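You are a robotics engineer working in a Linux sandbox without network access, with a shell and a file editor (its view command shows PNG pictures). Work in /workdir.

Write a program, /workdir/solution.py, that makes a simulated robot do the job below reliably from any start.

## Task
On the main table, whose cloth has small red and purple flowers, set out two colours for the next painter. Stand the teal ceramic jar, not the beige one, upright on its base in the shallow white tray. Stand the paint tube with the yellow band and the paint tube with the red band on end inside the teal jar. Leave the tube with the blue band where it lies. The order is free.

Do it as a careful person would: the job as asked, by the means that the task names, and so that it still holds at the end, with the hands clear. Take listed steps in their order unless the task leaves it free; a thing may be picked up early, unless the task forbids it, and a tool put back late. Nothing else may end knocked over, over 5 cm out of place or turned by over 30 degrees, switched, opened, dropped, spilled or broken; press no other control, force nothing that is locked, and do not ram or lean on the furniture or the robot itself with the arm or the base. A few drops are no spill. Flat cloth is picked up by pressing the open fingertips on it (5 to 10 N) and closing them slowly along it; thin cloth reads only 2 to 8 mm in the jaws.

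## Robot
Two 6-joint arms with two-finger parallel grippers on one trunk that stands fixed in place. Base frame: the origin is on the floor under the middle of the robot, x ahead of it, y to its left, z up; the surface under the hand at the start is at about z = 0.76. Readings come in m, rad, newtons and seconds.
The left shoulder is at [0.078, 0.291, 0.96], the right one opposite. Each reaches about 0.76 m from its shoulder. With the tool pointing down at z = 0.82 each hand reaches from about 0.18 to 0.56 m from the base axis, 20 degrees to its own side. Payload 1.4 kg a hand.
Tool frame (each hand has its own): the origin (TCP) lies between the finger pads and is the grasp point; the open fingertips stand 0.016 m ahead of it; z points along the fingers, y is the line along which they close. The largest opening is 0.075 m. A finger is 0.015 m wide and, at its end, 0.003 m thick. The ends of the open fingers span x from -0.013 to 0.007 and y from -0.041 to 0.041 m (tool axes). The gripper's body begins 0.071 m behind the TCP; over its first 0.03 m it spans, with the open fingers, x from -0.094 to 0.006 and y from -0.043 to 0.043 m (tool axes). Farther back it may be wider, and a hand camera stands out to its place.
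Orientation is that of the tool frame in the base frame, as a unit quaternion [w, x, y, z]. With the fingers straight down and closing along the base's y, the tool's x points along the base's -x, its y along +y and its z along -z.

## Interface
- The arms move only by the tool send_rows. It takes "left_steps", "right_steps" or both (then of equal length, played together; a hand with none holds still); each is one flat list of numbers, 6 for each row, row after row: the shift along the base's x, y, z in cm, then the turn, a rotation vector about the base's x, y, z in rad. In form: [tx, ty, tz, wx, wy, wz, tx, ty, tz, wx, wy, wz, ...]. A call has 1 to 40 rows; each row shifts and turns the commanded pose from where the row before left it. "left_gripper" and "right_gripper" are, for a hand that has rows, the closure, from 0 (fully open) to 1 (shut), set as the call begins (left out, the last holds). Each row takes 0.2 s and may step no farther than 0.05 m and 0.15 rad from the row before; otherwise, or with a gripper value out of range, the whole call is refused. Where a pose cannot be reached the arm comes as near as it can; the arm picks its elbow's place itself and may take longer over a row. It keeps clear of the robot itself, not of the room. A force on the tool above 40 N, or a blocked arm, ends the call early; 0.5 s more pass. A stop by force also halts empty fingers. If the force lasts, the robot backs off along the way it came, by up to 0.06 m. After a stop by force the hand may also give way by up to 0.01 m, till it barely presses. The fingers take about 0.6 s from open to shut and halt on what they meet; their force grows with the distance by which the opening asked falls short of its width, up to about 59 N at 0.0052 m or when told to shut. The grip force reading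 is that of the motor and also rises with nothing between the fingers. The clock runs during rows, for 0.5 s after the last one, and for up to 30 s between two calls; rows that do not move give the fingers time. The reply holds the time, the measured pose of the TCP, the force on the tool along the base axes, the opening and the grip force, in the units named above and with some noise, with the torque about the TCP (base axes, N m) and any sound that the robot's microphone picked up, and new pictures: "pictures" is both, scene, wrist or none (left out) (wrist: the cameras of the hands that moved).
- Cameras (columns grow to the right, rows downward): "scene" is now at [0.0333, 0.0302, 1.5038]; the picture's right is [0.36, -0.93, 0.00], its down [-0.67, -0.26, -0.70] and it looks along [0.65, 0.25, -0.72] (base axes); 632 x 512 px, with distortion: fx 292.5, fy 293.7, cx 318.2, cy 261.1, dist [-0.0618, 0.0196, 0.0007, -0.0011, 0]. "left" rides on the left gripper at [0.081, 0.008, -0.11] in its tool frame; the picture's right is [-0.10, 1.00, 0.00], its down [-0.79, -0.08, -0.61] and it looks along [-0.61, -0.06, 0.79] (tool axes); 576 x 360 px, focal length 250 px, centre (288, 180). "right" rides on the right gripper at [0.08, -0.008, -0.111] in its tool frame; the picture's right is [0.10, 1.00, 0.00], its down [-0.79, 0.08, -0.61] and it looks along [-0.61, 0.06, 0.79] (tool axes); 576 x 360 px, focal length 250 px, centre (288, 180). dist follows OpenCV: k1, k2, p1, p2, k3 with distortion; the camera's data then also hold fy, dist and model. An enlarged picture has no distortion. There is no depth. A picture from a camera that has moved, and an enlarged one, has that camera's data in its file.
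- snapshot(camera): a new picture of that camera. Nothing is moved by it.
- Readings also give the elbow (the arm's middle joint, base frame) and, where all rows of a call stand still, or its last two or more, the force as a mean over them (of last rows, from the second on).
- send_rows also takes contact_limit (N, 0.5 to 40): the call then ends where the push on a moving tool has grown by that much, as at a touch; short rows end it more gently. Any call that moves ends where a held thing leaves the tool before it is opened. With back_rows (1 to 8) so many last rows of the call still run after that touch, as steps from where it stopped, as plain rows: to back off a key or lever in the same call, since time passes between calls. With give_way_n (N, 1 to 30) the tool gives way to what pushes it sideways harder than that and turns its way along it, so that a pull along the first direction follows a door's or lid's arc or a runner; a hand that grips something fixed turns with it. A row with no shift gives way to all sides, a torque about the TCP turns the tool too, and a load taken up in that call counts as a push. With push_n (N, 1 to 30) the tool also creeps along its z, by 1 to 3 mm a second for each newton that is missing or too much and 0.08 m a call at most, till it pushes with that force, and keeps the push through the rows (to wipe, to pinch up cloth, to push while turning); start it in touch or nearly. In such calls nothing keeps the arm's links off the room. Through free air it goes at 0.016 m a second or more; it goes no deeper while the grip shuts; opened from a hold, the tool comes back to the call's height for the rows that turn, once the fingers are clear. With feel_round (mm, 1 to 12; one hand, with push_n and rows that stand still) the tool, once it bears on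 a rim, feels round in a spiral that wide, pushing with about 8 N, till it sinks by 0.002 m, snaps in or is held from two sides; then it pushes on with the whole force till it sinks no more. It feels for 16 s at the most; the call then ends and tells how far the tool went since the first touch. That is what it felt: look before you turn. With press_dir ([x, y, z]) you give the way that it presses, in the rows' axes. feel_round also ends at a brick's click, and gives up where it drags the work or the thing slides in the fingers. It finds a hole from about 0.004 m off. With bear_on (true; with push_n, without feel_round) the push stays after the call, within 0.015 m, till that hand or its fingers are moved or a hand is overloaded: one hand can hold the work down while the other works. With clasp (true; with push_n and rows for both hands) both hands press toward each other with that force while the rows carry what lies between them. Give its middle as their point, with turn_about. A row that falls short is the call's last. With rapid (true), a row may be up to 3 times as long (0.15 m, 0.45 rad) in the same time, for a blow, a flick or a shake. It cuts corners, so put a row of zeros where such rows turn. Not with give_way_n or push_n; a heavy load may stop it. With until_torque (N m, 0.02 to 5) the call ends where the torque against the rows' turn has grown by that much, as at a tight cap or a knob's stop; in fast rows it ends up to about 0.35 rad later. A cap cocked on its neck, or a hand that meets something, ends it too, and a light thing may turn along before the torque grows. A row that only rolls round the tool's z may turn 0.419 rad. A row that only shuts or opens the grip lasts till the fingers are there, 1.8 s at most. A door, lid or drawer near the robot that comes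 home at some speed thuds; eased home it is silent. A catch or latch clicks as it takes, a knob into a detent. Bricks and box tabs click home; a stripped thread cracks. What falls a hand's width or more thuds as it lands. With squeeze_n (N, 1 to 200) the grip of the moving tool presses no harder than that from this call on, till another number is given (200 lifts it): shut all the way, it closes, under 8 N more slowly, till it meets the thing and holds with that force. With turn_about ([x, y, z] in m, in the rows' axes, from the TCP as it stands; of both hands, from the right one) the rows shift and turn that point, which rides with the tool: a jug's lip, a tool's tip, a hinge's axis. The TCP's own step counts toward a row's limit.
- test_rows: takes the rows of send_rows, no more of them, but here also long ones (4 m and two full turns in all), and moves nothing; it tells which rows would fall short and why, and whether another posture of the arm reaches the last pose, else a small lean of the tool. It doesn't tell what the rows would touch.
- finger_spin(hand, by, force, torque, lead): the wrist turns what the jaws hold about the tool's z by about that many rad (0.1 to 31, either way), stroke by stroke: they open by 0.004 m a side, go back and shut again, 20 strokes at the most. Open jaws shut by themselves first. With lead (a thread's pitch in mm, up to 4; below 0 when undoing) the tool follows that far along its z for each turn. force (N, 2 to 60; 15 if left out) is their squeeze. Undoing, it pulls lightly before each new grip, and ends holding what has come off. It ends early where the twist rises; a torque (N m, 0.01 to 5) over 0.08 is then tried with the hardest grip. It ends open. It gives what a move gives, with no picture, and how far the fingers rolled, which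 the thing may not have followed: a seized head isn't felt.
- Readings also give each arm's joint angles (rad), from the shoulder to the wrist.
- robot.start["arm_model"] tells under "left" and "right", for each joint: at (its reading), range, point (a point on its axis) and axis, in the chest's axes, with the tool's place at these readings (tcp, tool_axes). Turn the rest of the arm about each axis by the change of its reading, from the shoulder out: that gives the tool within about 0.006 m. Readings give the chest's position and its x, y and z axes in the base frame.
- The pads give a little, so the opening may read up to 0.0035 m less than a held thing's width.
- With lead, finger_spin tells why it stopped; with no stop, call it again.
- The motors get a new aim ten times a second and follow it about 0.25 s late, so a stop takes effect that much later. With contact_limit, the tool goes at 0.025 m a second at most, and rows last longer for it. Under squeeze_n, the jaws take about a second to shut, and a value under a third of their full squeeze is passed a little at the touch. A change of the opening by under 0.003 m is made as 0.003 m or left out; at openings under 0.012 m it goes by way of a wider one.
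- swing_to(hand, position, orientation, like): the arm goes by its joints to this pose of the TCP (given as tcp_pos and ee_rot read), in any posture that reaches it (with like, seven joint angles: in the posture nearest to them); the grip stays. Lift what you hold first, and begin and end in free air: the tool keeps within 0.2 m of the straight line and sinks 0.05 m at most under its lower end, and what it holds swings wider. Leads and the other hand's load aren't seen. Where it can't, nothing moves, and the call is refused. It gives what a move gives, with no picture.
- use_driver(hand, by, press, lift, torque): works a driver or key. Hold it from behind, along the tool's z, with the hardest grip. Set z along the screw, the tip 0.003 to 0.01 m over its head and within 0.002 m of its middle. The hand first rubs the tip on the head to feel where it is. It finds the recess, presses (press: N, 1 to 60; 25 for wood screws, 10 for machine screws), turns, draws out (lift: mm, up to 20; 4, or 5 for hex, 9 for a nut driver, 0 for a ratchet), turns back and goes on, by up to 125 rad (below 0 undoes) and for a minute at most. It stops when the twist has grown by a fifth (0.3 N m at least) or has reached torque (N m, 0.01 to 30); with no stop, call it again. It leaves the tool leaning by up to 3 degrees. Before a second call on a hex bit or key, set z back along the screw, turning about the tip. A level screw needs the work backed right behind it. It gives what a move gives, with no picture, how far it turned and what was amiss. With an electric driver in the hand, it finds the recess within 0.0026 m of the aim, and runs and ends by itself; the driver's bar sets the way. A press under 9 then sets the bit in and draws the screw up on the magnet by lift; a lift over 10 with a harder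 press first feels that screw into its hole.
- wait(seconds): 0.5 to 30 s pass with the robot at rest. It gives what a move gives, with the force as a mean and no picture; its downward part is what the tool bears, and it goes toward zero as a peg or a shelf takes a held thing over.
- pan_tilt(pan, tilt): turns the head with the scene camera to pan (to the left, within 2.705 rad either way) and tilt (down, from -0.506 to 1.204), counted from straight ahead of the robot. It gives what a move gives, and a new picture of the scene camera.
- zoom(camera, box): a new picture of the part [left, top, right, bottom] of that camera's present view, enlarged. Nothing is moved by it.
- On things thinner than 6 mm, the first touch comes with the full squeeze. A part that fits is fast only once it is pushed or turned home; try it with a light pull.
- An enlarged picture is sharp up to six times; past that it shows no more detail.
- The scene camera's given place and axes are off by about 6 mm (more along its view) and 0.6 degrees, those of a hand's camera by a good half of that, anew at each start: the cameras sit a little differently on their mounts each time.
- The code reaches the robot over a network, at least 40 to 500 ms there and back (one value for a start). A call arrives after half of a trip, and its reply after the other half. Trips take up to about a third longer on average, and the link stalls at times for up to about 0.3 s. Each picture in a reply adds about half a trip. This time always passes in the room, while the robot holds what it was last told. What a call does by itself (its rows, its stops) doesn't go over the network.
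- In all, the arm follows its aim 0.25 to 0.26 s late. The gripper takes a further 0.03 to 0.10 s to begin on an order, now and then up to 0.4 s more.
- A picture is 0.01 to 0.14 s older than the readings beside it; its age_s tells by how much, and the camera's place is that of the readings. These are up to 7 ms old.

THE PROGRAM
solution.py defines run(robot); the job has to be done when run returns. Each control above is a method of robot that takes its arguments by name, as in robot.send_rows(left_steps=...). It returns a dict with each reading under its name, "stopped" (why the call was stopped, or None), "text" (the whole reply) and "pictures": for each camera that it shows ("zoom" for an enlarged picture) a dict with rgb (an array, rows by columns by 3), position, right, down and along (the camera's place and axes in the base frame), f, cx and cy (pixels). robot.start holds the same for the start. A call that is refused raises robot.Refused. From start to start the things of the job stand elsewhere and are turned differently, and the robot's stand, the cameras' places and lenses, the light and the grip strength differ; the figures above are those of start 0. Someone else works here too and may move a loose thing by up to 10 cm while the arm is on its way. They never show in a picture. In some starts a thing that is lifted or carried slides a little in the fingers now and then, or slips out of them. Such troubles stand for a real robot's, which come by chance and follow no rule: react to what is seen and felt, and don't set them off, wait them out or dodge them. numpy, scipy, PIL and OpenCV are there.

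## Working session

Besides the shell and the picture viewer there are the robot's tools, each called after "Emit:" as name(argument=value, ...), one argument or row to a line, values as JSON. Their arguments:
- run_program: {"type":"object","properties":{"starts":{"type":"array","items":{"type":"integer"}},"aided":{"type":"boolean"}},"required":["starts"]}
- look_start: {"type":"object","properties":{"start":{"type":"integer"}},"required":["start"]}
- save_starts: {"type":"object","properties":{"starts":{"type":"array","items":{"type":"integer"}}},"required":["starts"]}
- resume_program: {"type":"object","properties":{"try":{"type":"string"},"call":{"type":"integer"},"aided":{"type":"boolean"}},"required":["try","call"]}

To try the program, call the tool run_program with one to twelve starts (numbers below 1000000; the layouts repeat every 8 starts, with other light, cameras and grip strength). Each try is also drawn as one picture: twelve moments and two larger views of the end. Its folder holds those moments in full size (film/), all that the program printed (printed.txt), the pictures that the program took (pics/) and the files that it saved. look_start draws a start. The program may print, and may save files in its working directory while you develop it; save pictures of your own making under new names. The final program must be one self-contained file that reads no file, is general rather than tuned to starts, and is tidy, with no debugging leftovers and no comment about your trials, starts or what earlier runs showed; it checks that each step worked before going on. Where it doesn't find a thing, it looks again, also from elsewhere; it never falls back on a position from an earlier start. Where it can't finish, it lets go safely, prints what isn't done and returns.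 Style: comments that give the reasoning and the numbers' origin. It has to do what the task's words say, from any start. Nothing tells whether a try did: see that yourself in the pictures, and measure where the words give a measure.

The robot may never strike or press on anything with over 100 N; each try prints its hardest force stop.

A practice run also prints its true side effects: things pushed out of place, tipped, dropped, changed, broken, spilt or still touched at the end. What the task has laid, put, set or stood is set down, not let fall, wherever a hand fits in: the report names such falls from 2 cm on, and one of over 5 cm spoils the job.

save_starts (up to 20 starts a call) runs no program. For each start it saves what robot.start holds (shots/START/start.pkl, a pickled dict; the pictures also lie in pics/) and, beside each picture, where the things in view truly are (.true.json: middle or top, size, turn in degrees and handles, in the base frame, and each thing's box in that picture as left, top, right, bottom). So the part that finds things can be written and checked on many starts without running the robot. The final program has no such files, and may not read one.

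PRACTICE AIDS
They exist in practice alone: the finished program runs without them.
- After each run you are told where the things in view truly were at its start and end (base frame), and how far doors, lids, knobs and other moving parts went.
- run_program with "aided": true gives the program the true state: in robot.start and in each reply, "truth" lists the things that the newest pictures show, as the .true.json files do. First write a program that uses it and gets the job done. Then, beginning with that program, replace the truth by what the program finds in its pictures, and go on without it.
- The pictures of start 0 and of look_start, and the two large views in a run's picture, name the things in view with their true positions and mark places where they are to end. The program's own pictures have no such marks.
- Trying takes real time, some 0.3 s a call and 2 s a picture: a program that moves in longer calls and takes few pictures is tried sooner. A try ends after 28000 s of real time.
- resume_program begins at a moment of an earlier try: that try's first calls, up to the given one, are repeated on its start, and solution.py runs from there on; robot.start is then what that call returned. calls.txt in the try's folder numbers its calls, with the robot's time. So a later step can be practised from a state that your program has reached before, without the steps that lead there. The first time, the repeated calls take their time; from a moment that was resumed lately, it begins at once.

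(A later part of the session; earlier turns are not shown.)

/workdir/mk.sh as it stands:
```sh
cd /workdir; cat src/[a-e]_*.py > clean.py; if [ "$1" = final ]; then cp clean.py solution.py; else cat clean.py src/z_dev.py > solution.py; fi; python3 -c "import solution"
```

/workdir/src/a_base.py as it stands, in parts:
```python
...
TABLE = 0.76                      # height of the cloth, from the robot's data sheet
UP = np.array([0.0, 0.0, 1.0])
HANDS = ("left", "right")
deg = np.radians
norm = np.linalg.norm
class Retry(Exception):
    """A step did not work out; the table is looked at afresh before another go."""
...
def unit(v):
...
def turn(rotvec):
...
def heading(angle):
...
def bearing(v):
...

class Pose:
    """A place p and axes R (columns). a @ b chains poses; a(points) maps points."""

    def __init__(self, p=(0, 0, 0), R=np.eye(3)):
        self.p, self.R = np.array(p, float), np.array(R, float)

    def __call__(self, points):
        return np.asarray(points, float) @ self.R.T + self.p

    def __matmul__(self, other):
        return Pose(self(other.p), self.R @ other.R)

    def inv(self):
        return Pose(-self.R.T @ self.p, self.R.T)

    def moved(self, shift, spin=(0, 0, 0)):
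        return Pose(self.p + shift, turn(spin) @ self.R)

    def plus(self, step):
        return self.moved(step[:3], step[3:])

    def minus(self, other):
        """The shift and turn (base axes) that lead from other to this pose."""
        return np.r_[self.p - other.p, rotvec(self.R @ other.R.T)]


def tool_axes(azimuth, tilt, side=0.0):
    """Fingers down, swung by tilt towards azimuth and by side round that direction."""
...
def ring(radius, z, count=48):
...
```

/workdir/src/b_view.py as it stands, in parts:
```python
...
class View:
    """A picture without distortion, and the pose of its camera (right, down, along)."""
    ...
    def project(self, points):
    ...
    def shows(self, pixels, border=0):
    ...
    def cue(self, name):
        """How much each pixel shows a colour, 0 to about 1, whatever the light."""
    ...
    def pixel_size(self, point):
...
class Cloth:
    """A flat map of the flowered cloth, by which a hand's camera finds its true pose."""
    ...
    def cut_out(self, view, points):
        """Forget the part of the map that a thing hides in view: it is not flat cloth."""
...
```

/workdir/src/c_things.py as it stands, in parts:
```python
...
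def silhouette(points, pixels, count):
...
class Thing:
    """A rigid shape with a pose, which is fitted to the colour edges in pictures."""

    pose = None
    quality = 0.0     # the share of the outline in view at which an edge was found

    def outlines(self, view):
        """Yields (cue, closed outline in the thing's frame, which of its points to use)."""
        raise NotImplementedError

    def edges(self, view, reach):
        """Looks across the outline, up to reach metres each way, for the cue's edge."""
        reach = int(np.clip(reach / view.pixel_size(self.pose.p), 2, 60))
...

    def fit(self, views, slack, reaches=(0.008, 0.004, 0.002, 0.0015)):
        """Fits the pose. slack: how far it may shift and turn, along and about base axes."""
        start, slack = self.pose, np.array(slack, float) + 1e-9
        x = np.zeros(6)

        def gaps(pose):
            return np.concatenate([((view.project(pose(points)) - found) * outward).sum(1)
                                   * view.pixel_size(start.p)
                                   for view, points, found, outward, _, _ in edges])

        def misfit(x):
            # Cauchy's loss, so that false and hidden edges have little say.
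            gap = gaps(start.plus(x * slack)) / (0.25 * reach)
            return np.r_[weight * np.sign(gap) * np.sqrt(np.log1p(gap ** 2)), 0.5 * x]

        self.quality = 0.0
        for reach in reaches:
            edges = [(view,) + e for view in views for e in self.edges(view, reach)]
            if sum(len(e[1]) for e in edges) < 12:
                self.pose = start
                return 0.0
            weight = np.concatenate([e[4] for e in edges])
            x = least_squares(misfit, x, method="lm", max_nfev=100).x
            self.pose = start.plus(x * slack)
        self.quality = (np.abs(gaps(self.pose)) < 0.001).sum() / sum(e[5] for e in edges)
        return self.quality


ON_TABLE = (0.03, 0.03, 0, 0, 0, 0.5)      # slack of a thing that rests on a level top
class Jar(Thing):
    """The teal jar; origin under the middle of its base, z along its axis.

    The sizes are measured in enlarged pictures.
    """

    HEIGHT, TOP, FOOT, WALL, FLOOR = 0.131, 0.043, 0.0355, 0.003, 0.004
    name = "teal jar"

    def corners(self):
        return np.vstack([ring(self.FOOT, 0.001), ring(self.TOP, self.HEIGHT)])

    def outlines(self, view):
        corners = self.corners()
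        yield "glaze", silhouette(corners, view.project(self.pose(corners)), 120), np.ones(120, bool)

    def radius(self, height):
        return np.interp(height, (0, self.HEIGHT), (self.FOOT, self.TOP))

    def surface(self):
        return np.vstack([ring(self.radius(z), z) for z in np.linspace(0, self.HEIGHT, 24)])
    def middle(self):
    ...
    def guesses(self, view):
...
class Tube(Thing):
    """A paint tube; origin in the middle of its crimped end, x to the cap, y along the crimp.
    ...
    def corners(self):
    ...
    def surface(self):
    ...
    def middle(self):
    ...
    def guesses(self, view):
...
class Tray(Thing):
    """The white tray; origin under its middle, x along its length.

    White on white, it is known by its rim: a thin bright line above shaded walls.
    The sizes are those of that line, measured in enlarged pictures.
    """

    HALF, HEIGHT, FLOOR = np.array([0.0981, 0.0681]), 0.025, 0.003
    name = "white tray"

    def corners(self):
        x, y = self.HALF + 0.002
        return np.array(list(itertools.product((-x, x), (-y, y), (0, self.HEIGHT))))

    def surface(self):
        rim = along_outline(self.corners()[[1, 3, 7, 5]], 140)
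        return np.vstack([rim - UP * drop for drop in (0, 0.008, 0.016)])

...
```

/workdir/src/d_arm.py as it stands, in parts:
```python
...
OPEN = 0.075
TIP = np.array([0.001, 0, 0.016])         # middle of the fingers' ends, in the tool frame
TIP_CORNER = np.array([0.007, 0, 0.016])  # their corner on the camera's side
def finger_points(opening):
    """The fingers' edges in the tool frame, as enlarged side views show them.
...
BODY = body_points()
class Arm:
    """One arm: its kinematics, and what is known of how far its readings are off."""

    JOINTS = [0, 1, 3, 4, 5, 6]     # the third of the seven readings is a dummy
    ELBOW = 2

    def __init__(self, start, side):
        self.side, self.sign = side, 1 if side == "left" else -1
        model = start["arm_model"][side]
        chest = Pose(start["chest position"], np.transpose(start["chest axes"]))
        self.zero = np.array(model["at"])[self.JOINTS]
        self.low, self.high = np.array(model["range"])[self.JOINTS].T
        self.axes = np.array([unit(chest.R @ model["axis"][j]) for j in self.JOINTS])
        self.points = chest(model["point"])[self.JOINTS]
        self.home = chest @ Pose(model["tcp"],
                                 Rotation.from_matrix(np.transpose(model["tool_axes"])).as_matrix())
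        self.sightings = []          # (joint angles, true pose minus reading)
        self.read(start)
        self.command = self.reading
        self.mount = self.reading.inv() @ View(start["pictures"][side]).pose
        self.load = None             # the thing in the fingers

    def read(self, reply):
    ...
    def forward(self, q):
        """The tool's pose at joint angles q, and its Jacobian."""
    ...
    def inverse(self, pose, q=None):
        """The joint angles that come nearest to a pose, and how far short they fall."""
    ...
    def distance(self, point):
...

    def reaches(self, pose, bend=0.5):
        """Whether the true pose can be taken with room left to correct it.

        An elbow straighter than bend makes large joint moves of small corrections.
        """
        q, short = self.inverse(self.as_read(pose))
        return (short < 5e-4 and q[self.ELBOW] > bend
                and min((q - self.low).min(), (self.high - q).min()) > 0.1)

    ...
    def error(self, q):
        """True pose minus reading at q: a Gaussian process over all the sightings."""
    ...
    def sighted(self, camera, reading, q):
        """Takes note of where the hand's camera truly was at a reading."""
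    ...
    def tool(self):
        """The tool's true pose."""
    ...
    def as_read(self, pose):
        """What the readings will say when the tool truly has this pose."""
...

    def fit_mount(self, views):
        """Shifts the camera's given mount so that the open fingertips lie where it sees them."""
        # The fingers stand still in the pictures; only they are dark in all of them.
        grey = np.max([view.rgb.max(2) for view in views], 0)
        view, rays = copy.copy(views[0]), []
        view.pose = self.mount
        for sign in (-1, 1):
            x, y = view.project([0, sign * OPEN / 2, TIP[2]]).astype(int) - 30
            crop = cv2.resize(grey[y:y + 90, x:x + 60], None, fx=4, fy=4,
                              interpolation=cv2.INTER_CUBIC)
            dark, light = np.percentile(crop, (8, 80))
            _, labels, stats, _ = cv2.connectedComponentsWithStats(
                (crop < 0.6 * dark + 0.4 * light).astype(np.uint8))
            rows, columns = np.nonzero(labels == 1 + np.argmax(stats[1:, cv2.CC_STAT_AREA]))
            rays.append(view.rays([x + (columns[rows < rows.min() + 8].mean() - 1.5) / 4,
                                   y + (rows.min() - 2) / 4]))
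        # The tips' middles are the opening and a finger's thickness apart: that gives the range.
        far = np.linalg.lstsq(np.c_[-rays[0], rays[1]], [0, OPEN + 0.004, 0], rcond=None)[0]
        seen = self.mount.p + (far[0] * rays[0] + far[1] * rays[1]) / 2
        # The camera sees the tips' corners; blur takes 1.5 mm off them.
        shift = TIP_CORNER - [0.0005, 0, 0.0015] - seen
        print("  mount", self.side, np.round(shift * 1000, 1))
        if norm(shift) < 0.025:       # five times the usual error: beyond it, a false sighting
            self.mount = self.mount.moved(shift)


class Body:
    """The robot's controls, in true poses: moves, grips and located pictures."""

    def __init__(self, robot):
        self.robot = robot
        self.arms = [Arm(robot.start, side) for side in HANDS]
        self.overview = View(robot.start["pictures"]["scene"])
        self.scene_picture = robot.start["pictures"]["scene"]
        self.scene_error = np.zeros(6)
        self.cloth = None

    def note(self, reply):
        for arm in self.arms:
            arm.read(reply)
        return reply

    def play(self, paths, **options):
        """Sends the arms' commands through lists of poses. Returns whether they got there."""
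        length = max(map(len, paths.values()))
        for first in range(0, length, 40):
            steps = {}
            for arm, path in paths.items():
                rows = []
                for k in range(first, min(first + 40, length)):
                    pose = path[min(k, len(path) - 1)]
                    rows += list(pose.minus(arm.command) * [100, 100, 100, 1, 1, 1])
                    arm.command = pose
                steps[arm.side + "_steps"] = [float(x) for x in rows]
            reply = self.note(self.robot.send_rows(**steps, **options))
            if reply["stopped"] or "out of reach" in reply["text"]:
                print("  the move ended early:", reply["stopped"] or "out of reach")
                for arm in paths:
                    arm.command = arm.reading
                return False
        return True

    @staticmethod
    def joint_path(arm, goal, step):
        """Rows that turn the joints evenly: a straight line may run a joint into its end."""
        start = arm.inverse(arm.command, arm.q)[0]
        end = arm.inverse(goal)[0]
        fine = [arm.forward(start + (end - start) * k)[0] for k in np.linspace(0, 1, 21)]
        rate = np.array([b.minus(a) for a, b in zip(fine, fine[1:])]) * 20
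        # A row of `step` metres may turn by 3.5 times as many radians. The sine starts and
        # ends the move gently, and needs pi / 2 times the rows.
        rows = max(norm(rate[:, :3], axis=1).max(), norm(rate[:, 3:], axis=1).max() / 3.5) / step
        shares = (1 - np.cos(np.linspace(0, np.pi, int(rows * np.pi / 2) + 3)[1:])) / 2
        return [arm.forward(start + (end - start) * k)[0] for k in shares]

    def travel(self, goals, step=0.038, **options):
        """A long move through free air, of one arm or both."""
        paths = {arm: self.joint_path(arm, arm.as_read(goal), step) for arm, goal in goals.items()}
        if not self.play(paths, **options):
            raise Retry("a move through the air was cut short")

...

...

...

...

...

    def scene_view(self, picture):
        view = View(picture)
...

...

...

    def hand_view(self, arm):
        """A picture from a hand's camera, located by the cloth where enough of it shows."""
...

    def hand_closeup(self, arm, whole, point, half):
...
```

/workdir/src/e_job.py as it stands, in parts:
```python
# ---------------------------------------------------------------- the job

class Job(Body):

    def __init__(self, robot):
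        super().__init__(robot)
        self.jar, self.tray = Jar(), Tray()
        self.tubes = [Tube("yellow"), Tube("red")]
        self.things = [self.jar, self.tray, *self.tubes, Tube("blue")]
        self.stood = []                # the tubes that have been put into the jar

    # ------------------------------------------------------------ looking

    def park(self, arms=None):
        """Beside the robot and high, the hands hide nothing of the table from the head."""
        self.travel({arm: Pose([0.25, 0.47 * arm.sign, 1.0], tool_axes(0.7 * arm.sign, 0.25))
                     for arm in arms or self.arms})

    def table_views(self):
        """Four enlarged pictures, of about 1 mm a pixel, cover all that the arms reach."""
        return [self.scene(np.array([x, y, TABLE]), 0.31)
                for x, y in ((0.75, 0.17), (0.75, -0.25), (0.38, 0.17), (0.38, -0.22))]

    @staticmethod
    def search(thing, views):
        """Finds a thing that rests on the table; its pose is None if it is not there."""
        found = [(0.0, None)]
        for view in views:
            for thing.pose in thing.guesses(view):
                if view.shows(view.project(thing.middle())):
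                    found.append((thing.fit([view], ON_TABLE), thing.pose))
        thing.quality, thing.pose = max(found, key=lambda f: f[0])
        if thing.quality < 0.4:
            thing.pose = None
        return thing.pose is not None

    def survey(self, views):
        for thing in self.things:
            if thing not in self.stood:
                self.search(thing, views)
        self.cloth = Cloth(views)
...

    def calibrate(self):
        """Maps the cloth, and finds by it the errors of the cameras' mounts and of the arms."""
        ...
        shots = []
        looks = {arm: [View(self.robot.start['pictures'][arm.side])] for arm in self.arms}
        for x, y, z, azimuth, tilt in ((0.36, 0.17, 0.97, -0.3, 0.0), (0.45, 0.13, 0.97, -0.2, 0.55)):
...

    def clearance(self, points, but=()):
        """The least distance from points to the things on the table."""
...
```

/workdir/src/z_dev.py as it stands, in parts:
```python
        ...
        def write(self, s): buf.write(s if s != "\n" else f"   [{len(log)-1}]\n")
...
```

View /workdir/tmp/m6.png

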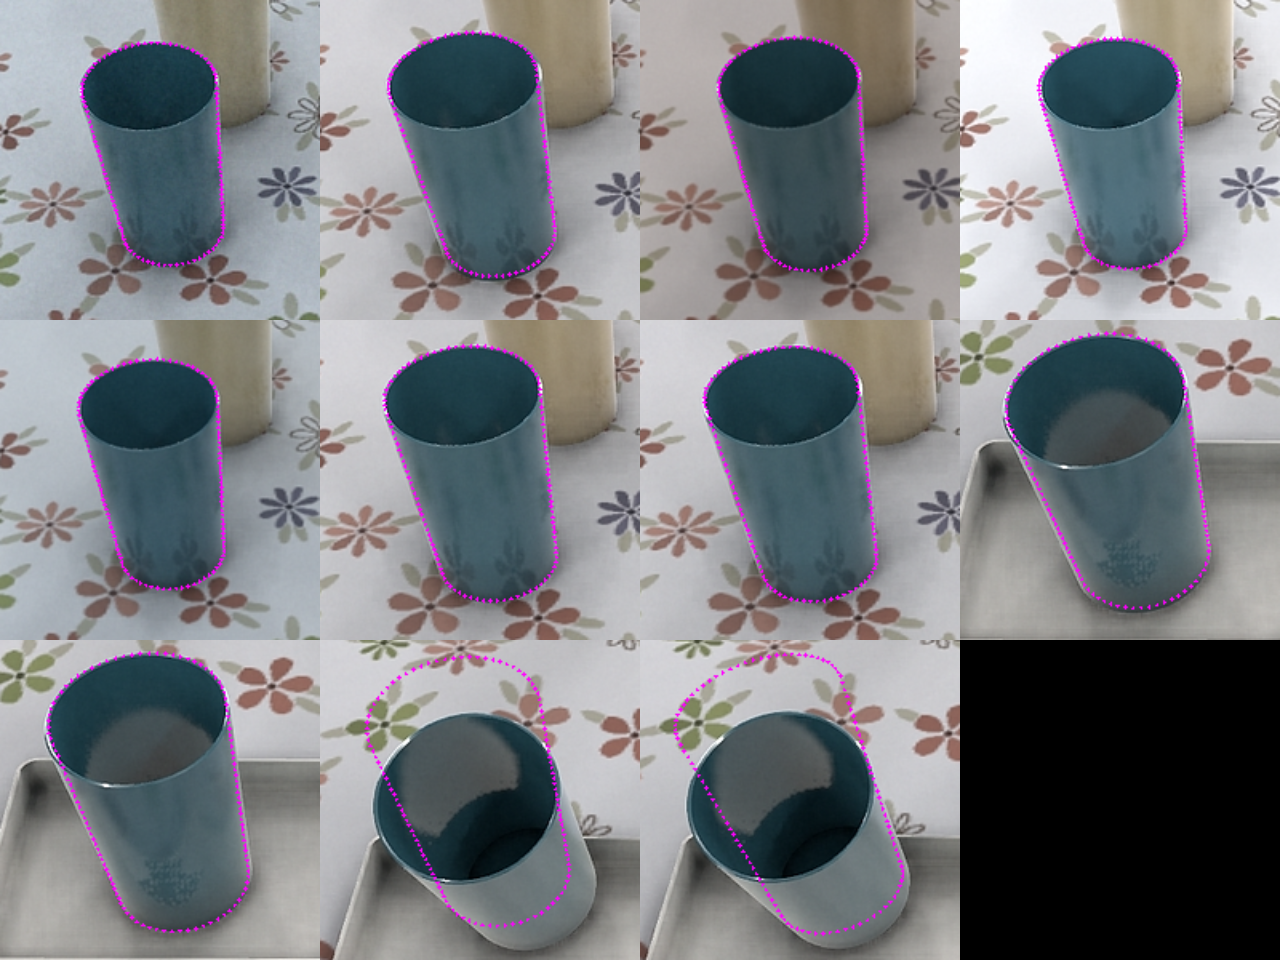

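```bash
cd /workdir && python3 - <<'E'
s=open('src/c_things.py').read()
s=s.replace('''        yield "glaze", silhouette(corners, view.project(self.pose(corners)), 120), np.ones(120, bool)
''','''        yield "glaze", silhouette(corners, view.project(self.pose(corners)), 120), np.ones(120, bool)
        # Seen from above, the near rim parts the dark inside from the paler outside.
        eye, rim = self.pose.inv()(view.pose.p), ring(self.TOP - 0.0015, self.HEIGHT, 60)
        if eye[2] - self.HEIGHT > 0.3 * norm(eye[:2]):
            yield "glaze", rim, rim[:, :2] @ unit(eye[:2]) > 0.4 * self.TOP
''')
s=s.replace('''    def fit(self, views, slack, reaches=(0.008, 0.004, 0.002, 0.0015)):
        """Fits the pose. slack: how far it may shift and turn, along and about base axes."""''','''    def fit(self, views, slack, search=0.008):
        """Fits the pose to edges that lie up to `search` metres from where it has them.

        slack: how far it may be expected to shift and turn, along and about the base axes.
        """''')
s=s.replace("        for reach in reaches:\n","        for reach in np.geomspace(search, 0.0015, 5):\n")
s=s.replace("self.quality = (np.abs(gaps(self.pose)) < 0.001).sum() / sum(e[5] for e in edges)","self.quality = (np.abs(gaps(self.pose)) < 0.0012).sum() / sum(e[5] for e in edges)")
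s=s.replace('''    HEIGHT, TOP, FOOT, WALL, FLOOR = 0.131, 0.043, 0.0355, 0.003, 0.004
    name = "teal jar"
''','''    HEIGHT, TOP, FOOT, WALL, FLOOR = 0.131, 0.043, 0.0355, 0.003, 0.004
    WEIGHT = 4.0      # N, by how far it makes the arm sag
    SEARCH = 0.02
    name = "teal jar"
''')
s=s.replace('''    pose = None
    quality = 0.0 ''','''    SEARCH = 0.008    # how far off a first guess of the pose may be
    pose = None
    quality = 0.0 ''')
open('src/c_things.py','w').write(s)

s=open('src/d_arm.py').read()
s=s.replace('''    ELBOW = 2
''','''    ELBOW = 2
    STIFFNESS = np.array([80, 80, 80, 10, 10, 10])     # N m a radian, by the sag under a load
''')
s=s.replace('''        self.axes = np.array([unit(chest.R''','''        # The forearm has a crook: the arm is straight where the elbow reads 0.24. Near
        # that, a millimetre of reach swings the joints about and the hand jumps.
        self.low[self.ELBOW] = 0.4
        self.axes = np.array([unit(chest.R''')
s=s.replace('''        self.load = None             # the thing in the fingers
''','''        self.load = None             # the thing in the fingers ...
        self.hold = None             # ... and its pose in the tool frame
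''')
s=s.replace('''    def reaches(self, pose, bend=0.5):
        """Whether the true pose can be taken with room left to correct it.

        An elbow straighter than bend makes large joint moves of small corrections.
        """''','''    def reaches(self, pose, bend=0.6):
        """Whether the true pose can be taken, with enough bend of the elbow to correct it."""''')
s=s.replace("and min((q - self.low).min(), (self.high - q).min()) > 0.1)","and min((q - self.low).min(), (self.high - q).min()) > 0.06)")
s=s.replace('''    def fit_mount(self, views):''','''    def aims(self):
        """The joint angles of the commanded pose."""
        return self.inverse(self.command, self.q)[0]

    def points_at_risk(self):
        """The hand and what it holds, in the tool frame."""
        load = [self.hold(self.load.surface()[::3])] if self.load else []
        return np.vstack([finger_points(self.width)[::2], BODY, *load])

    def take(self, thing):
        """Notes that the fingers hold a thing, which is where it was last seen."""
        self.load, self.hold = thing, self.tool().inv() @ thing.pose

    def fit_mount(self, views):''')
a=s.index("class Body")
s=s[:a]+'''class Body:
    """The robot's controls, in true poses: moves, grips and located pictures."""

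    def __init__(self, robot, things):
        self.robot, self.things = robot, things
        self.arms = [Arm(robot.start, side) for side in HANDS]
        self.overview = View(robot.start["pictures"]["scene"])
        self.scene_error = np.zeros(6)
        self.cloth = None

    def note(self, reply):
        for arm in self.arms:
            arm.read(reply)
        return reply

    def play(self, paths, **options):
        """Sends the arms' commands through lists of poses. Returns why it stopped, if it did."""
        length = max(map(len, paths.values()))
        rows = {arm: [] for arm in paths}
        for k in range(length):
            poses = {arm: path[min(k, len(path) - 1)] for arm, path in paths.items()}
            steps = {arm: pose.minus(arm.command) for arm, pose in poses.items()}
            # A row may step 0.05 m and 0.15 rad at the most.
            parts = 1 + int(max(max(norm(s[:3]) / 0.048, norm(s[3:]) / 0.145)
                                for s in steps.values()))
            for arm in paths:
                rows[arm] += [steps[arm] * [100, 100, 100, 1, 1, 1] / parts] * parts
                arm.command = poses[arm]
        for first in range(0, len(rows[arm]), 40):
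            steps = {arm.side + "_steps": np.ravel(rows[arm][first:first + 40]).tolist()
                     for arm in paths}
            reply = self.note(self.robot.send_rows(**steps, **options))
            if reply["stopped"] or "out of reach" in reply["text"]:
                for arm in paths:
                    arm.command = arm.reading
                print("  stopped", reply["stopped"] or "out of reach")
                return reply["stopped"] or "out of reach"
        return None

    def move(self, paths, **options):
        stopped = self.play(paths, **options)
        if stopped:
            raise Retry(f"a move ended early ({stopped})")

    def clearance(self, points, but=()):
        """The least distance from points to the things that lie or stand on the table."""
        but = [*but, *(arm.load for arm in self.arms)]
        others = [t.pose(t.surface()) for t in self.things if t.pose is not None and t not in but]
        if not others:
            return 0.1
        return min(cKDTree(np.vstack(others)).query(points, distance_upper_bound=0.1)[0].min(), 0.1)

    def route(self, arm, goal, step):
        """Rows that turn the joints evenly, in an arc as high as the things ask for.

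        A straight line, instead, may run a joint into its end.
        """
        start, end = arm.aims(), arm.inverse(arm.as_read(goal))[0]
        midway, hand = (start + end) / 2, arm.points_at_risk()

        def poses(shares):
            return [arm.forward(start + (end - start) * k + 4 * k * (1 - k) * bulge)[0]
                    for k in shares]

        for lift in (0, 0.04, 0.08, 0.14):
            bulge = arm.inverse(arm.forward(midway)[0].moved(UP * lift), midway)[0] - midway
            fine = poses(np.linspace(0, 1, 21))
            swept = [pose.plus(arm.error(midway))(hand) for pose in fine[::2]]
            gaps = [min(self.clearance(points), points[:, 2].min() - TABLE) for points in swept]
            # The hand trails its command by a centimetre or two.
            if min(gaps) > min(0.035, 0.9 * gaps[0], 0.9 * gaps[-1]):
                break
        print("  route", arm.side, lift, np.round([gaps[0], min(gaps), gaps[-1]], 3))
        rate = np.array([b.minus(a) for a, b in zip(fine, fine[1:])]) * 20
        # A row of `step` metres may turn by 3.5 times as many radians. The cosine starts and
        # ends the move gently, and needs pi / 2 times the rows.
        rows = max(norm(rate[:, :3], axis=1).max(), norm(rate[:, 3:], axis=1).max() / 3.5) / step
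        return poses((1 - np.cos(np.linspace(0, np.pi, int(rows * np.pi / 2) + 3)[1:])) / 2)

    def travel(self, goals, **options):
        """A long move through the air, of one arm or both; slower with a load."""
        self.move({arm: self.route(arm, goal, 0.025 if arm.load else 0.038)
                   for arm, goal in goals.items()}, **options)

    def line(self, arm, goal, step=0.012):
        """A straight move. The joints' aims keep their lead, which carries the load."""
        lead = arm.aims() - arm.q
        change = arm.as_read(goal).minus(arm.reading)
        rows = int(max(norm(change[:3]), norm(change[3:]) / 4) / step) + 1
        path, start, q = [], arm.forward(arm.q)[0], arm.q
        for k in range(1, rows + 1):
            q = arm.inverse(start.plus(change * k / rows), q)[0]
            path.append(arm.forward(np.clip(q + lead, arm.low, arm.high))[0])
        self.move({arm: path})

    def settle(self, arm, goal, within=0.002, step=0.012, tries=5):
        """A straight move, repeated till the joints' friction leaves it close enough."""
        for attempt in range(tries):
            miss = goal.minus(arm.tool())
            if norm(miss[:3]) < within and norm(miss[3:]) < deg(2.5):
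                break
            # Later corrections are damped: a sticking joint breaks loose with a jump.
            self.line(arm, arm.tool().plus(miss * (0.7 if attempt else 1)), step)
        return norm(goal.p - arm.tool().p)

    def rise(self, arm, height, step=0.012):
        """Lifts till the hand has truly risen: friction swallows up to 3 cm of a move."""
        goal = arm.tool().moved(UP * (height + 0.006))
        for _ in range(5):
            if goal.p[2] - arm.tool().p[2] < 0.012:
                return
            self.line(arm, goal, step)
        raise Retry("the hand does not rise")

    def bear(self, arm, weight):
        """Winds the soft joints up to carry a weight, or unwinds them, with the hand at rest."""
        aims, lead = arm.aims(), arm.forward(arm.q)[1][2] * weight / arm.STIFFNESS
        self.move({arm: [arm.forward(np.clip(aims + lead * k, arm.low, arm.high))[0]
                         for k in np.linspace(0.2, 1, 5)]})

    def grip(self, arm, opening, squeeze=200):
        """Sets the fingers' opening, standing still while they move (0.6 s, gently 1 s)."""
        self.play({arm: [arm.command] * (4 if squeeze == 200 else 6)}, squeeze_n=squeeze,
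                  **arm.opening(opening))

    def turn_head(self, pan, tilt):
        reply = self.note(self.robot.pan_tilt(pan=pan, tilt=tilt))
        self.overview = self.scene_view(reply["pictures"]["scene"])

'''+s[s.index("    def scene_view"):]
s=s.replace('''    def aims(self):''','''    def opening(self, width):
        """The order that opens the fingers so far."""
        return {self.side + "_gripper": float(np.clip(1 - width / OPEN, 0, 1))}

    def aims(self):''')
open('src/d_arm.py','w').write(s)

s=open('src/a_base.py').read()
s=s.replace('''class Pose:''','''def aligning(direction, to):
    """The least turn that brings one direction onto another."""
    return Rotation.align_vectors([to], [direction])[0].as_matrix()


class Pose:''')
open('src/a_base.py','w').write(s)
E
cp src/e_job.py tmp/e_job_old.py
python3 - <<'E'
old=open('/workdir/tmp/e_job_old.py').read()
cal=old[old.index("    def calibrate(self):"):old.index("    def clearance")]
cal=cal.replace("self.robot.start['pictures']",'self.robot.start["pictures"]')
new='''# ---------------------------------------------------------------- the job

SQUEEZE = 11      # N on a tube: its foil gives from about 20 N on, and it weighs 0.6 N
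STEPS = 16        # the job takes three steps; the others are for setbacks


class Job(Body):

    def __init__(self, robot):
        self.jar, self.tray = Jar(), Tray()
        self.tubes = [Tube("yellow"), Tube("red")]
        super().__init__(robot, [self.jar, self.tray, *self.tubes, Tube("blue")])
        self.put_in = set()        # the tubes that have been let go inside the jar
        self.taken = np.zeros((0, 3))      # points of what stands in the jar, in its frame

    # ------------------------------------------------------------ looking

    def park(self, *arms):
        """Beside the robot and high, the hands hide nothing of the table from the head."""
        goals = {arm: Pose([0.25, 0.47 * arm.sign, 1.0], tool_axes(0.7 * arm.sign, 0.25))
                 for arm in arms or self.arms}
        for arm, goal in goals.items():
            if norm(goal.p - arm.tool().p) > 0.05:
                self.travel({arm: goal})

    def table_views(self):
        """Four enlarged pictures, of about 1 mm a pixel, cover all that the arms reach."""
        return [self.scene(np.array([x, y, TABLE]), 0.31)
                for x, y in ((0.75, 0.17), (0.75, -0.25), (0.38, 0.17), (0.38, -0.22))]

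    def in_tray(self, point, margin=0.0):
        """Whether a point lies over the tray's floor, by a margin."""
        return self.tray.pose is not None and np.all(
            np.abs(self.tray.pose.inv()(point)[:2]) < Tray.INSIDE - margin)

    def search(self, thing, views):
        """Finds a thing that rests on the table or in the tray; its pose is None if it is not."""
        last, found = thing.pose, [(0.0, None)]
        for view in views:
            if last is not None and view.shows(view.project(last.p), 40):
                thing.pose = last
                found.append((thing.fit([view], ON_TABLE), thing.pose))
        if max(f[0] for f in found) < 0.6:
            for view in views:
                for thing.pose in thing.guesses(view):
                    if view.shows(view.project(thing.middle())):
                        if thing is not self.tray and self.in_tray(thing.middle()):
                            thing.pose = thing.pose.moved(UP * Tray.FLOOR)
                        found.append((thing.fit([view], ON_TABLE, thing.SEARCH), thing.pose))
        thing.quality, thing.pose = max(found, key=lambda f: f[0])
        if thing.quality < 0.42:
            thing.pose = None
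        return thing.pose is not None

    def survey(self, views):
        """Finds all the things, and maps the cloth between them."""
        for thing in [self.tray, *(t for t in self.things if t is not self.tray)]:
            self.search(thing, views)
        self.cloth = Cloth(views)
        for thing in self.things:
            if thing.pose is not None:
                self.cloth.cut_out(views[0], thing.pose(thing.corners()))
        print("  survey", *[f"{t.name[:3]} {(1000*t.middle()).round()} {np.degrees(bearing(t.pose.R[:,0])):.0f} {t.quality:.2f};" for t in self.things if t.pose is not None])

''' + cal + '''    def look_from_hands(self, thing):
        """Looks for a thing that the head does not see, with the hands' cameras."""
        for arm in self.arms:
            for x, y, azimuth in ((0.36, 0.15, -0.3), (0.45, 0.38, -0.3), (0.5, 0.02, 0.1)):
                self.travel({arm: Pose([x, y * arm.sign, 0.99], tool_axes(azimuth * arm.sign, 0.2))})
                if self.search(thing, [self.hand_view(arm)]):
                    self.park(arm)
                    return True
            self.park(arm)
        return False

    def nearest_arm(self, *things):
        return min(self.arms, key=lambda arm: max(arm.distance(t.pose.p) for t in things))

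    def look_into_jar(self):
        """Returns the tubes whose bands show in the jar, and notes the room that they take."""
        jar, arm = self.jar, self.nearest_arm(self.jar)
        mouth = jar.pose(UP * Jar.HEIGHT)
        azimuth = arm.azimuth(mouth)
        # The camera looks past the fingers, so only a hand rolled aside lets it look down.
        R = tool_axes(azimuth, deg(30), deg(15) * arm.sign) @ turn(UP * deg(90) * arm.sign)
        eye = mouth + UP * 0.19 - 0.03 * heading(azimuth)
        self.travel({arm: Pose(eye - R @ arm.mount.p, R)}, **arm.opening(OPEN))
        view = self.hand_closeup(arm, self.hand_view(arm), mouth, 0.09)
        print("  peek", jar.fit([view], ON_TABLE))
        inside = np.zeros(view.size[::-1], np.uint8)
        rim = view.project(jar.pose(ring(Jar.TOP - 0.005, Jar.HEIGHT)))
        cv2.fillConvexPoly(inside, rim.astype(np.int32), 1)
        seen = set()
        for tube in self.tubes:
            area = ((view.cue(tube.colour) > 0.2) & (inside > 0)).sum() * view.pixel_size(jar.middle()) ** 2
            print("  in jar", tube.colour, area * 1e6)
            if area > 15e-6:
                seen.add(tube)
        return seen

    # ------------------------------------------------------------ the jar

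    def rim_grip(self, arm):
        """The pose that pinches the jar's wall at one side, and its depth under the rim.

        The jar is wider than the fingers open, so one finger goes into it. The farther off
        it stands, the flatter the hand has to lie. The fingers' straight edges then dip under
        the rim along a chord, which has to be short enough for the inner one to fit the curve.
        """
        mouth, offset = self.jar.pose(UP * Jar.HEIGHT), Jar.TOP - 0.004
        lean = aligning(UP, self.jar.pose.R[:, 2])
        azimuth = arm.azimuth(mouth) + arm.sign * np.arcsin(offset / arm.distance(mouth))
        ahead = heading(azimuth)
        for tilt in deg(np.arange(40, 76)):
            # Best centred on the wall's widest place; at full stretch the tips only just get there.
            past, before = (np.interp(tilt, deg([40, 52, 62, 75]), ends) for ends in
                            ([0.011, 0.017, 0.017, 0.002], [0.014, 0.021, 0.021, 0.03]))
            depth = (past + before) / np.tan(tilt)
            corner = arm.sign * offset * np.cross(UP, ahead) + past * ahead - UP * depth
            R = lean @ tool_axes(azimuth, tilt)
            grip = Pose(mouth + lean @ corner - R @ TIP_CORNER, R)
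            if arm.reaches(grip, 0.8 if tilt < deg(64) else 0.62):
                print("  tilt", np.degrees(tilt).round(), depth.round(4))
                return grip, depth
        return None, None

    def steer_by_jar(self, arm):
        """Takes the hand's true place from the jar: a flat hand's camera sees no cloth."""
        view, jar = self.hand_view(arm), self.jar
        known = jar.pose
        quality = jar.fit([view], (0.02, 0.02, 0.01, 0, 0, 0), 0.02)
        shift, jar.pose = known.p - jar.pose.p, known
        print("  jar seen", round(quality, 2), np.round(1000 * shift, 1), bool(view.matches), arm.q[2])
        if quality < 0.5 or norm(shift) > 0.03:
            raise Retry("the jar is not where it was")
        arm.sighted(view.pose.moved(shift), arm.reading, arm.q)

    def pick_jar(self, arm):
        grip, depth = self.rim_grip(arm)
        if grip is None:
            raise Retry("the jar is out of reach")
        back = -heading(arm.azimuth(grip.p))
        self.travel({arm: grip.moved(UP * 0.06 + back * 0.1)}, **arm.opening(0.045))
        for above, within in ((0.028, 0.012), (0.014, 0.005)):
            self.steer_by_jar(arm)
            grip, depth = self.rim_grip(arm)
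            if grip is None:
                raise Retry("the jar is out of reach")
            self.settle(arm, grip.moved(UP * (depth + above)), within)
        for _ in range(3):
            self.steer_by_jar(arm)
            miss = grip.p - arm.tool().p
            print("  miss", (1000 * miss).round(1))
            if norm(miss) < 0.007 and miss[2] > -0.003:
                break
            self.settle(arm, grip, 0.003, step=0.006, tries=3)
        self.grip(arm, 0)
        print("  width", arm.width, arm.grip_force)
        if not 0.002 < arm.width < 0.02:
            raise Retry("the fingers missed the jar's wall")
        arm.take(self.jar)
        self.bear(arm, Jar.WEIGHT)

    def see_held_jar(self, arm):
        """The hand's camera tells how the jar hangs in the fingers, the head's where both are."""
        jar, view = self.jar, self.hand_view(arm)
        jar.pose = before = arm.tool() @ arm.hold
        if jar.fit([view], (0.005, 0.005, 0.005, 0.1, 0.1, 0), 0.014) > 0.5:
            arm.take(jar)
        print("  held", round(jar.quality, 2), (1000 * jar.pose.minus(before)).round(), arm.width)
        jar.pose = before = arm.tool() @ arm.hold
        scene = self.scene(jar.pose.p, 0.19)
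        if jar.fit([scene], (0.02, 0.02, 0.001, 0.03, 0.03, 0), 0.02) > 0.5:
            arm.sighted(jar.pose @ arm.hold.inv() @ arm.mount, arm.reading, arm.q)
        print("  head", round(jar.quality, 2), (1000 * jar.pose.minus(before)).round(), jar.pose.p, jar.pose.R[:, 2])
        return scene

    def jar_goal(self, arm, spot):
        """The tool's pose at which the held jar stands upright at a spot."""
        now = arm.tool() @ arm.hold
        swing = turn(UP * (arm.azimuth(spot) - arm.azimuth(now.p)))
        return Pose(spot, swing @ aligning(now.R[:, 2], UP) @ now.R) @ arm.hold.inv()

    def set_jar_down(self, arm, spot):
        goal = self.jar_goal(arm, spot)
        self.settle(arm, goal.moved(UP * 0.012), 0.005, step=0.008, tries=3)
        self.line(arm, goal, 0.004)
        # As the joints unwind the hand sinks, till the jar's whole weight is on its base.
        self.bear(arm, -Jar.WEIGHT)
        print("  down", (1000 * arm.tool().minus(goal)).round())
        self.jar.pose, arm.load = arm.tool() @ arm.hold, None
        self.grip(arm, 0.03)
        self.rise(arm, 0.06)

    def move_jar(self):
        tray, arm = self.tray, self.nearest_arm(self.jar, self.tray)
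        self.pick_jar(arm)
        # The base has to clear the tray's rim, though the arm droops by 2 cm on its way.
        height = Tray.HEIGHT + 0.03
        self.rise(arm, height)
        self.see_held_jar(arm)
        self.rise(arm, TABLE + height - self.jar.pose.p[2])
        for _ in range(3):
            self.settle(arm, self.jar_goal(arm, tray.pose(UP * height)), 0.008, 0.015, tries=3)
            known = tray.pose
            if not self.search(tray, [self.see_held_jar(arm)]):
                tray.pose = known
                if not self.search(tray, self.table_views()):
                    raise Retry("the tray is not where it was")
            print("  tray", tray.quality, tray.pose.p)
            if norm(tray.pose.p - known.p) < 0.02:
                break
        self.set_jar_down(arm, tray.pose(UP * Tray.FLOOR))

    # ------------------------------------------------------------ the tubes

    @staticmethod
    def tube_grip(tube, tilt, side, reverse, opening):
        """The pose that takes a lying tube by its round part, between band and shoulder.

        The fingers go as deep as leaves their lowest corner 3 mm above the tube's underside.
        None, if they then do not get past its axis.
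        """
        R = tool_axes(bearing(-tube.pose.R[:, 0]) + np.pi * reverse, tilt, side)
        drop = -((finger_points(opening) - [0, 0, TIP[2]]) @ R[2]).min()
        bite = (0.0075 - drop) / -R[2, 2]
        return Pose(tube.pose([0.073, 0, 0]) - R @ [0, 0, TIP[2] - bite], R) if bite > 0 else None

    def choose_tube_grip(self, arm, tube, reverse):
        """The plainest grip that is in reach and clear of other things, and its clearance."""
        best = (0.0, None)
        angles = itertools.product(np.arange(-12, 45, 4), np.arange(-18, 19, 6))
        for tilt, side in deg(sorted(angles, key=lambda a: abs(a[0] - 14) + 2.5 * abs(a[1]))):
            for opening in (0.044, 0.034):
                style = (tilt, side, reverse, opening)
                grip = self.tube_grip(tube, *style)
                if grip is None:
                    continue
                if not (arm.reaches(grip, 0.75) and arm.reaches(grip.moved(UP * 0.07), 0.5)):
                    break
                gap = self.clearance(grip(np.vstack([finger_points(opening), BODY])), [tube])
                if gap > 0.005:
                    return gap, style
                best = max(best, (gap, style), key=lambda b: b[0])
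        return best

    def pick_tube(self, arm, tube, style):
        print("  style", arm.side, np.degrees(style[:2]).round(), style[2:])
        self.travel({arm: self.tube_grip(tube, *style).moved(UP * 0.07)}, **arm.opening(style[3]))
        for height in (0.026, 0.0, 0.0):
            before, whole = tube.middle(), self.hand_view(arm)
            quality = tube.fit([self.hand_closeup(arm, whole, before, 0.07)], ON_TABLE)
            print("  tube seen", round(quality, 2), np.round(1000 * (tube.middle() - before), 1), bool(whole.matches))
            if quality < 0.35:
                raise Retry(f"the {tube.name} is not where it was")
            print("  miss", self.settle(arm, self.tube_grip(tube, *style).moved(UP * height), 0.0025, step=0.008))
        self.grip(arm, 0, SQUEEZE)
        print("  width", arm.width, arm.grip_force)
        if not 0.014 < arm.width < 0.03:
            raise Retry(f"the fingers missed the {tube.name}")
        arm.take(tube)
        arm.hold.p[1] -= arm.hold([0.07, 0, 0])[1]      # closing has drawn it to the middle
        self.rise(arm, 0.06)

    def see_held_tube(self, holder, looker):
        """Fits the tube in the air, to the head's picture and that of a hand's camera."""
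        tube, whole = holder.load, self.hand_view(looker)
        tube.pose = before = holder.tool() @ holder.hold
        views = [self.scene(tube.middle(), 0.08),
                 self.hand_closeup(looker, whole, tube.middle(), 0.09)]
        tube.fit(views, (0.01, 0.01, 0.01, 0.15, 0.15, 0.15), 0.014)
        change = tube.pose.minus(before)
        print("  in air", round(tube.quality, 2), np.round(1000 * change[:3], 1), np.round(np.degrees(change[3:]), 1), bool(whole.matches), holder.width)
        if tube.quality < 0.3:
            raise Retry(f"the {tube.name} is not as it should be in the fingers")
        holder.take(tube)
        return whole, views[0]

    def lay_tube(self, arm, picker):
        """Lays the held tube on the free cloth before the robot, pointing away from picker."""
        tube = arm.load
        spots = [np.array([x, y, 0]) for y in (-0.04, 0.04, -0.12, 0.12) for x in (0.39, 0.43)]
        for swing, spot in itertools.product(deg([0, 30, -30, 60, -60, 90, -90, 135, -135, 180]),
                                             spots):
            lying = tube.lying(spot, picker.azimuth(spot) + np.pi + swing)
            goal = lying @ arm.hold.inv()
            if (arm.reaches(goal) and arm.reaches(goal.moved(UP * 0.06))
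                    and self.clearance(goal(arm.points_at_risk())) > 0.025):
                break
        self.travel({arm: goal.moved(UP * 0.06)})
        self.hand_view(arm)
        self.settle(arm, goal.moved(UP * 0.002), 0.003, step=0.008)
        tube.pose, arm.load = lying, None
        self.grip(arm, 0.04)
        self.rise(arm, 0.07)

    @staticmethod
    def crimp_grip(tube_pose, arm, overlap):
        """The pose that pinches the flat end from behind, with the fingertips so far along.

        Raked by 32 degrees, the hand still reaches the jar when the tube hangs plumb.
        """
        along, wide, rake = tube_pose.R[:, 0], tube_pose.R[:, 1], deg(32)
        wide = wide * np.sign(wide @ (arm.points[0] - tube_pose.p))
        z = along * np.cos(rake) - wide * np.sin(rake)
        x = along * np.sin(rake) + wide * np.cos(rake)
        R = np.c_[x, np.cross(z, x), z]
        return Pose(tube_pose([overlap, 0, 0]) - R @ TIP, R)

    def offer(self, giver, taker):
        """A pose of the giver's tube, flat end up, that suits both arms; None if there is none."""
        for lean, swing, x in itertools.product(deg([35, 25, 45]), (-0.25, 0, -0.5, 0.25), (0.4, 0.37)):
            spot = np.array([x, 0.0, 0.89])
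            away = heading(giver.azimuth(spot) + swing * giver.sign)
            along = -(UP * np.cos(lean) + away * np.sin(lean))
            wide = np.cross(UP, away) * np.sign(giver.hold.R[1, 1])
            pose = Pose(spot - along * 0.07, np.c_[along, wide, np.cross(along, wide)])
            giving, taking = pose @ giver.hold.inv(), self.crimp_grip(pose, taker, 0.02)
            hands = giving(np.vstack([finger_points(0.05), BODY])), taking(taker.points_at_risk())
            if (giver.reaches(giving) and taker.reaches(taking)
                    and cKDTree(hands[0]).query(hands[1])[0].min() > 0.015
                    and hands[0][:, 2].min() > TABLE + 0.03
                    and self.clearance(np.vstack(hands)) > 0.02):
                print("  offer", np.degrees(lean), swing, x)
                return pose
        return None

    def hand_over(self, giver, taker):
        """The other hand takes the tube by its flat end: only so does it reach the jar's floor."""
        tube, offered = giver.load, self.offer(giver, taker)
        if offered is None:
            raise Retry(f"the {tube.name} cannot be handed over as it is held")
        self.travel({giver: offered @ giver.hold.inv()})
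        self.travel({taker: self.crimp_grip(offered, taker, -0.04)}, **taker.opening(0.034))
        for attempt in range(3):
            for overlap in (-0.008, 0.021):
                self.see_held_tube(giver, taker)
                print("  miss", self.settle(taker, self.crimp_grip(tube.pose, taker, overlap), 0.0025, 0.008))
            # On anything under 6 mm thick the squeeze is not limited, so the fingers are
            # asked for 5 mm: a thinner place is then pressed with 11 N at the most.
            self.grip(taker, 0.005, SQUEEZE)
            print("  width", taker.width, taker.grip_force, giver.width)
            if 0.0057 < taker.width < 0.014 and taker.grip_force > 0.5 * SQUEEZE:
                break
            self.grip(taker, 0.034)
            self.line(taker, self.crimp_grip(tube.pose, taker, -0.03))
        else:
            raise Retry(f"the other hand got no hold on the {tube.name}")
        taker.take(tube)
        giver.load = None
        self.grip(giver, 0.05)
        self.line(giver, giver.tool().moved(-0.07 * giver.tool().R[:, 2]), 0.015)
        self.park(giver)

    def hanging(self, arm, offset, height):
        """The tool's pose at which the held tube hangs plumb, so high above the jar's floor."""
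        azimuth = arm.azimuth(self.jar.pose.p)
        R = tool_axes(azimuth, deg(32))
        R = aligning(R @ arm.hold.R[:, 0], -UP) @ R
        cap = self.jar.pose(UP * (Jar.FLOOR + height)) + turn(UP * azimuth) @ [*offset, 0]
        return Pose(cap - R @ arm.hold([Tube.LENGTH, 0, 0]), R)

    def insert(self, arm):
        tube, jar = arm.load, self.jar
        offset = (0.006, 0.012 * (-1 if self.put_in else 1))
        self.see_held_tube(arm, arm)
        self.travel({arm: self.hanging(arm, offset, Jar.HEIGHT + 0.03)})
        for height in (Jar.HEIGHT + 0.008, 0.09, 0.045):
            known = jar.pose
            if height > 0.05:
                views = self.see_held_tube(arm, arm)[:1]
            else:
                views = [self.hand_view(arm)]
            quality = jar.fit(views, ON_TABLE, 0.012)
            print("  jar", round(quality, 2), (1000 * (jar.pose.p - known.p)).round(1))
            if quality < 0.4:
                raise Retry("the jar is not where it was")
            print("  miss", self.settle(arm, self.hanging(arm, offset, height), 0.003, 0.008, tries=3))
        self.hand_view(arm)
        print("  miss", self.settle(arm, self.hanging(arm, offset, 0.005), 0.004, 0.005, tries=2))
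        self.hand_view(arm)
        self.put_in.add(tube)
        tube.pose = arm.load = None
        self.grip(arm, arm.width + 0.007)
        self.rise(arm, 0.08, 0.008)

    def stand_tube(self, tube):
        taker = self.nearest_arm(self.jar)
        giver = self.arms[taker is self.arms[0]]
        grips = [(arm, *self.choose_tube_grip(arm, tube, reverse))
                 for arm, reverse in ((giver, False),)]
        arm, gap, style = grips[0]
        self.pick_tube(arm, tube, style)
        self.hand_over(giver, taker)
        self.insert(taker)

    def work(self):
        self.calibrate()
        self.park(self.arms[1])
        self.move_jar()
        for tube in self.tubes:
            self.park()
            self.survey(self.table_views())
            self.stand_tube(tube)
            self.look_into_jar()
        self.park()
        self.scene(self.jar.middle(), 0.1)


def run(robot):
    Job(robot).work()
'''
open('/workdir/src/e_job.py','w').write(new)
s=open('/workdir/src/c_things.py').read()
s=s.replace('''    name = "white tray"
''','''    INSIDE = np.array([0.09, 0.06])      # half the floor's length and width
    name = "white tray"
''')
open('/workdir/src/c_things.py','w').write(s)
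E
bash mk.sh
```

```text
(no output)
```

Emit:
run_program(
  starts=[1],
  aided=true,
)

```text
start 1: the program ran to its end; ended at 60 s after 32 calls; force stops 0; side effects: brush jar is still touched; picture: runs/017_start1/film.png
truly, at the start (base frame, m): brush jar middle [0.78, 0.21, 0.825], turned 90.0 degrees; white paint tray top [0.58, 0.21, 0.763], turned 90.0 degrees; lemon yellow paint tube middle [0.518, 0.0, 0.771], turned -174.0 degrees; brush jar top [0.78, 0.21, 0.764], turned 90.0 degrees; cadmium red paint tube middle [0.518, -0.05, 0.771], turned 178.0 degrees; ultramarine paint tube middle [0.518, -0.099, 0.771], turned 170.0 degrees; paint tray middle [0.58, 0.21, 0.772], turned 90.0 degrees; drawing pencil middle [0.52, -0.29, 0.764], turned 110.0 degrees
truly, at the end (base frame, m): brush jar middle [0.772, 0.212, 0.858], turned 82.0 degrees; white paint tray top [0.58, 0.21, 0.763], turned 90.0 degrees; lemon yellow paint tube middle [0.518, 0.0, 0.771], turned -174.0 degrees; cadmium red paint tube middle [0.518, -0.05, 0.771], turned 178.0 degrees; brush jar middle [0.926, 0.185, 0.825], turned 90.0 degrees; paint tray middle [0.58, 0.21, 0.772], turned 90.0 degrees; silk flower sprig middle [0.72, 0.0, 0.78], turned 100.0 degrees; smudged mount middle [1.0, -0.01, 0.761], turned 93.0 degrees; paper sign middle [0.54, -0.59, 0.76], its own corners [[0.658, -0.451, 0.76], [0.449, -0.433, 0.76], [0.423, -0.729, 0.76], [0.632, -0.747, 0.76]], 100% lying open; drawing pencil middle [0.52, -0.29, 0.764], turned 110.0 degrees
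Traceback (most recent call last):
<run_path>.Retry: the hand does not rise
```

```bash
cd /workdir && cat $(ls -d runs/* | tail -1)/out.txt
```

```text
  route left 0 [0.1 0.1 0.1]   [0]
  route right 0 [0.1 0.1 0.1]   [1]
  survey tea [773. 224. 826.] -1 0.65; whi [571. 221. 772.] 90 0.74; yel [505.  12. 769.] -174 0.99; red [505. -37. 769.] 179 0.98; blu [505. -87. 769.] 171 0.94;   [7]
  route left 0 [0.1 0.1 0.1]   [7]
  route right 0 [0.1 0.1 0.1]   [7]
  route left 0 [0.1 0.1 0.1]   [11]
  route right 0 [0.1 0.1 0.1]   [11]
  mount left [-0.3  1.1  2.7]   [15]
  mount right [ 0.  -2.2  5.6]   [15]
  survey tea [767. 214. 826.] -11 0.81; whi [569. 213. 772.] 90 0.99; yel [504.   4. 769.] -174 0.98; red [505. -44. 769.] 178 0.97; blu [505. -93. 769.] 171 0.96;   [15]
  scene [-0.57 -0.38] 1.015 4   [15]
  route right 0 [0.1 0.1 0.1]   [15]
  tilt 67.0 0.0152   [16]
  route left 0 [0.1   0.062 0.062]   [16]
  jar seen 0.86 [-9.3 -1.9  2. ] False 1.487   [18]
  tilt 69.0 0.0133   [18]
  jar seen 0.77 [-1.3  0.3 -1.5] False 0.579   [20]
  tilt 69.0 0.0133   [20]
  jar seen 0.91 [ 1.8 -1.3 -1.4] False 0.585   [22]
  miss [ -3.    0.2 -26. ]   [22]
  jar seen 0.97 [ 0.6 -0.1  0.4] False 0.684   [25]
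  miss [-1.9  0.3  0.9]   [25]
  width 0.0073 52.9   [26]
Traceback (most recent call last):
  File "solution.py", line 1357, in run
    try: _run(Rec())
         ~~~~^^^^^^^
  File "solution.py", line 1338, in run
    Job(robot).work()
    ~~~~~~~~~~~~~~~^^
  File "solution.py", line 1327, in work
    self.move_jar()
    ~~~~~~~~~~~~~^^
  File "solution.py", line 1127, in move_jar
    self.rise(arm, height)
    ~~~~~~~~~^^^^^^^^^^^^^
  File "solution.py", line 824, in rise
    raise Retry("the hand does not rise")
<run_path>.Retry: the hand does not rise
   [32]
```

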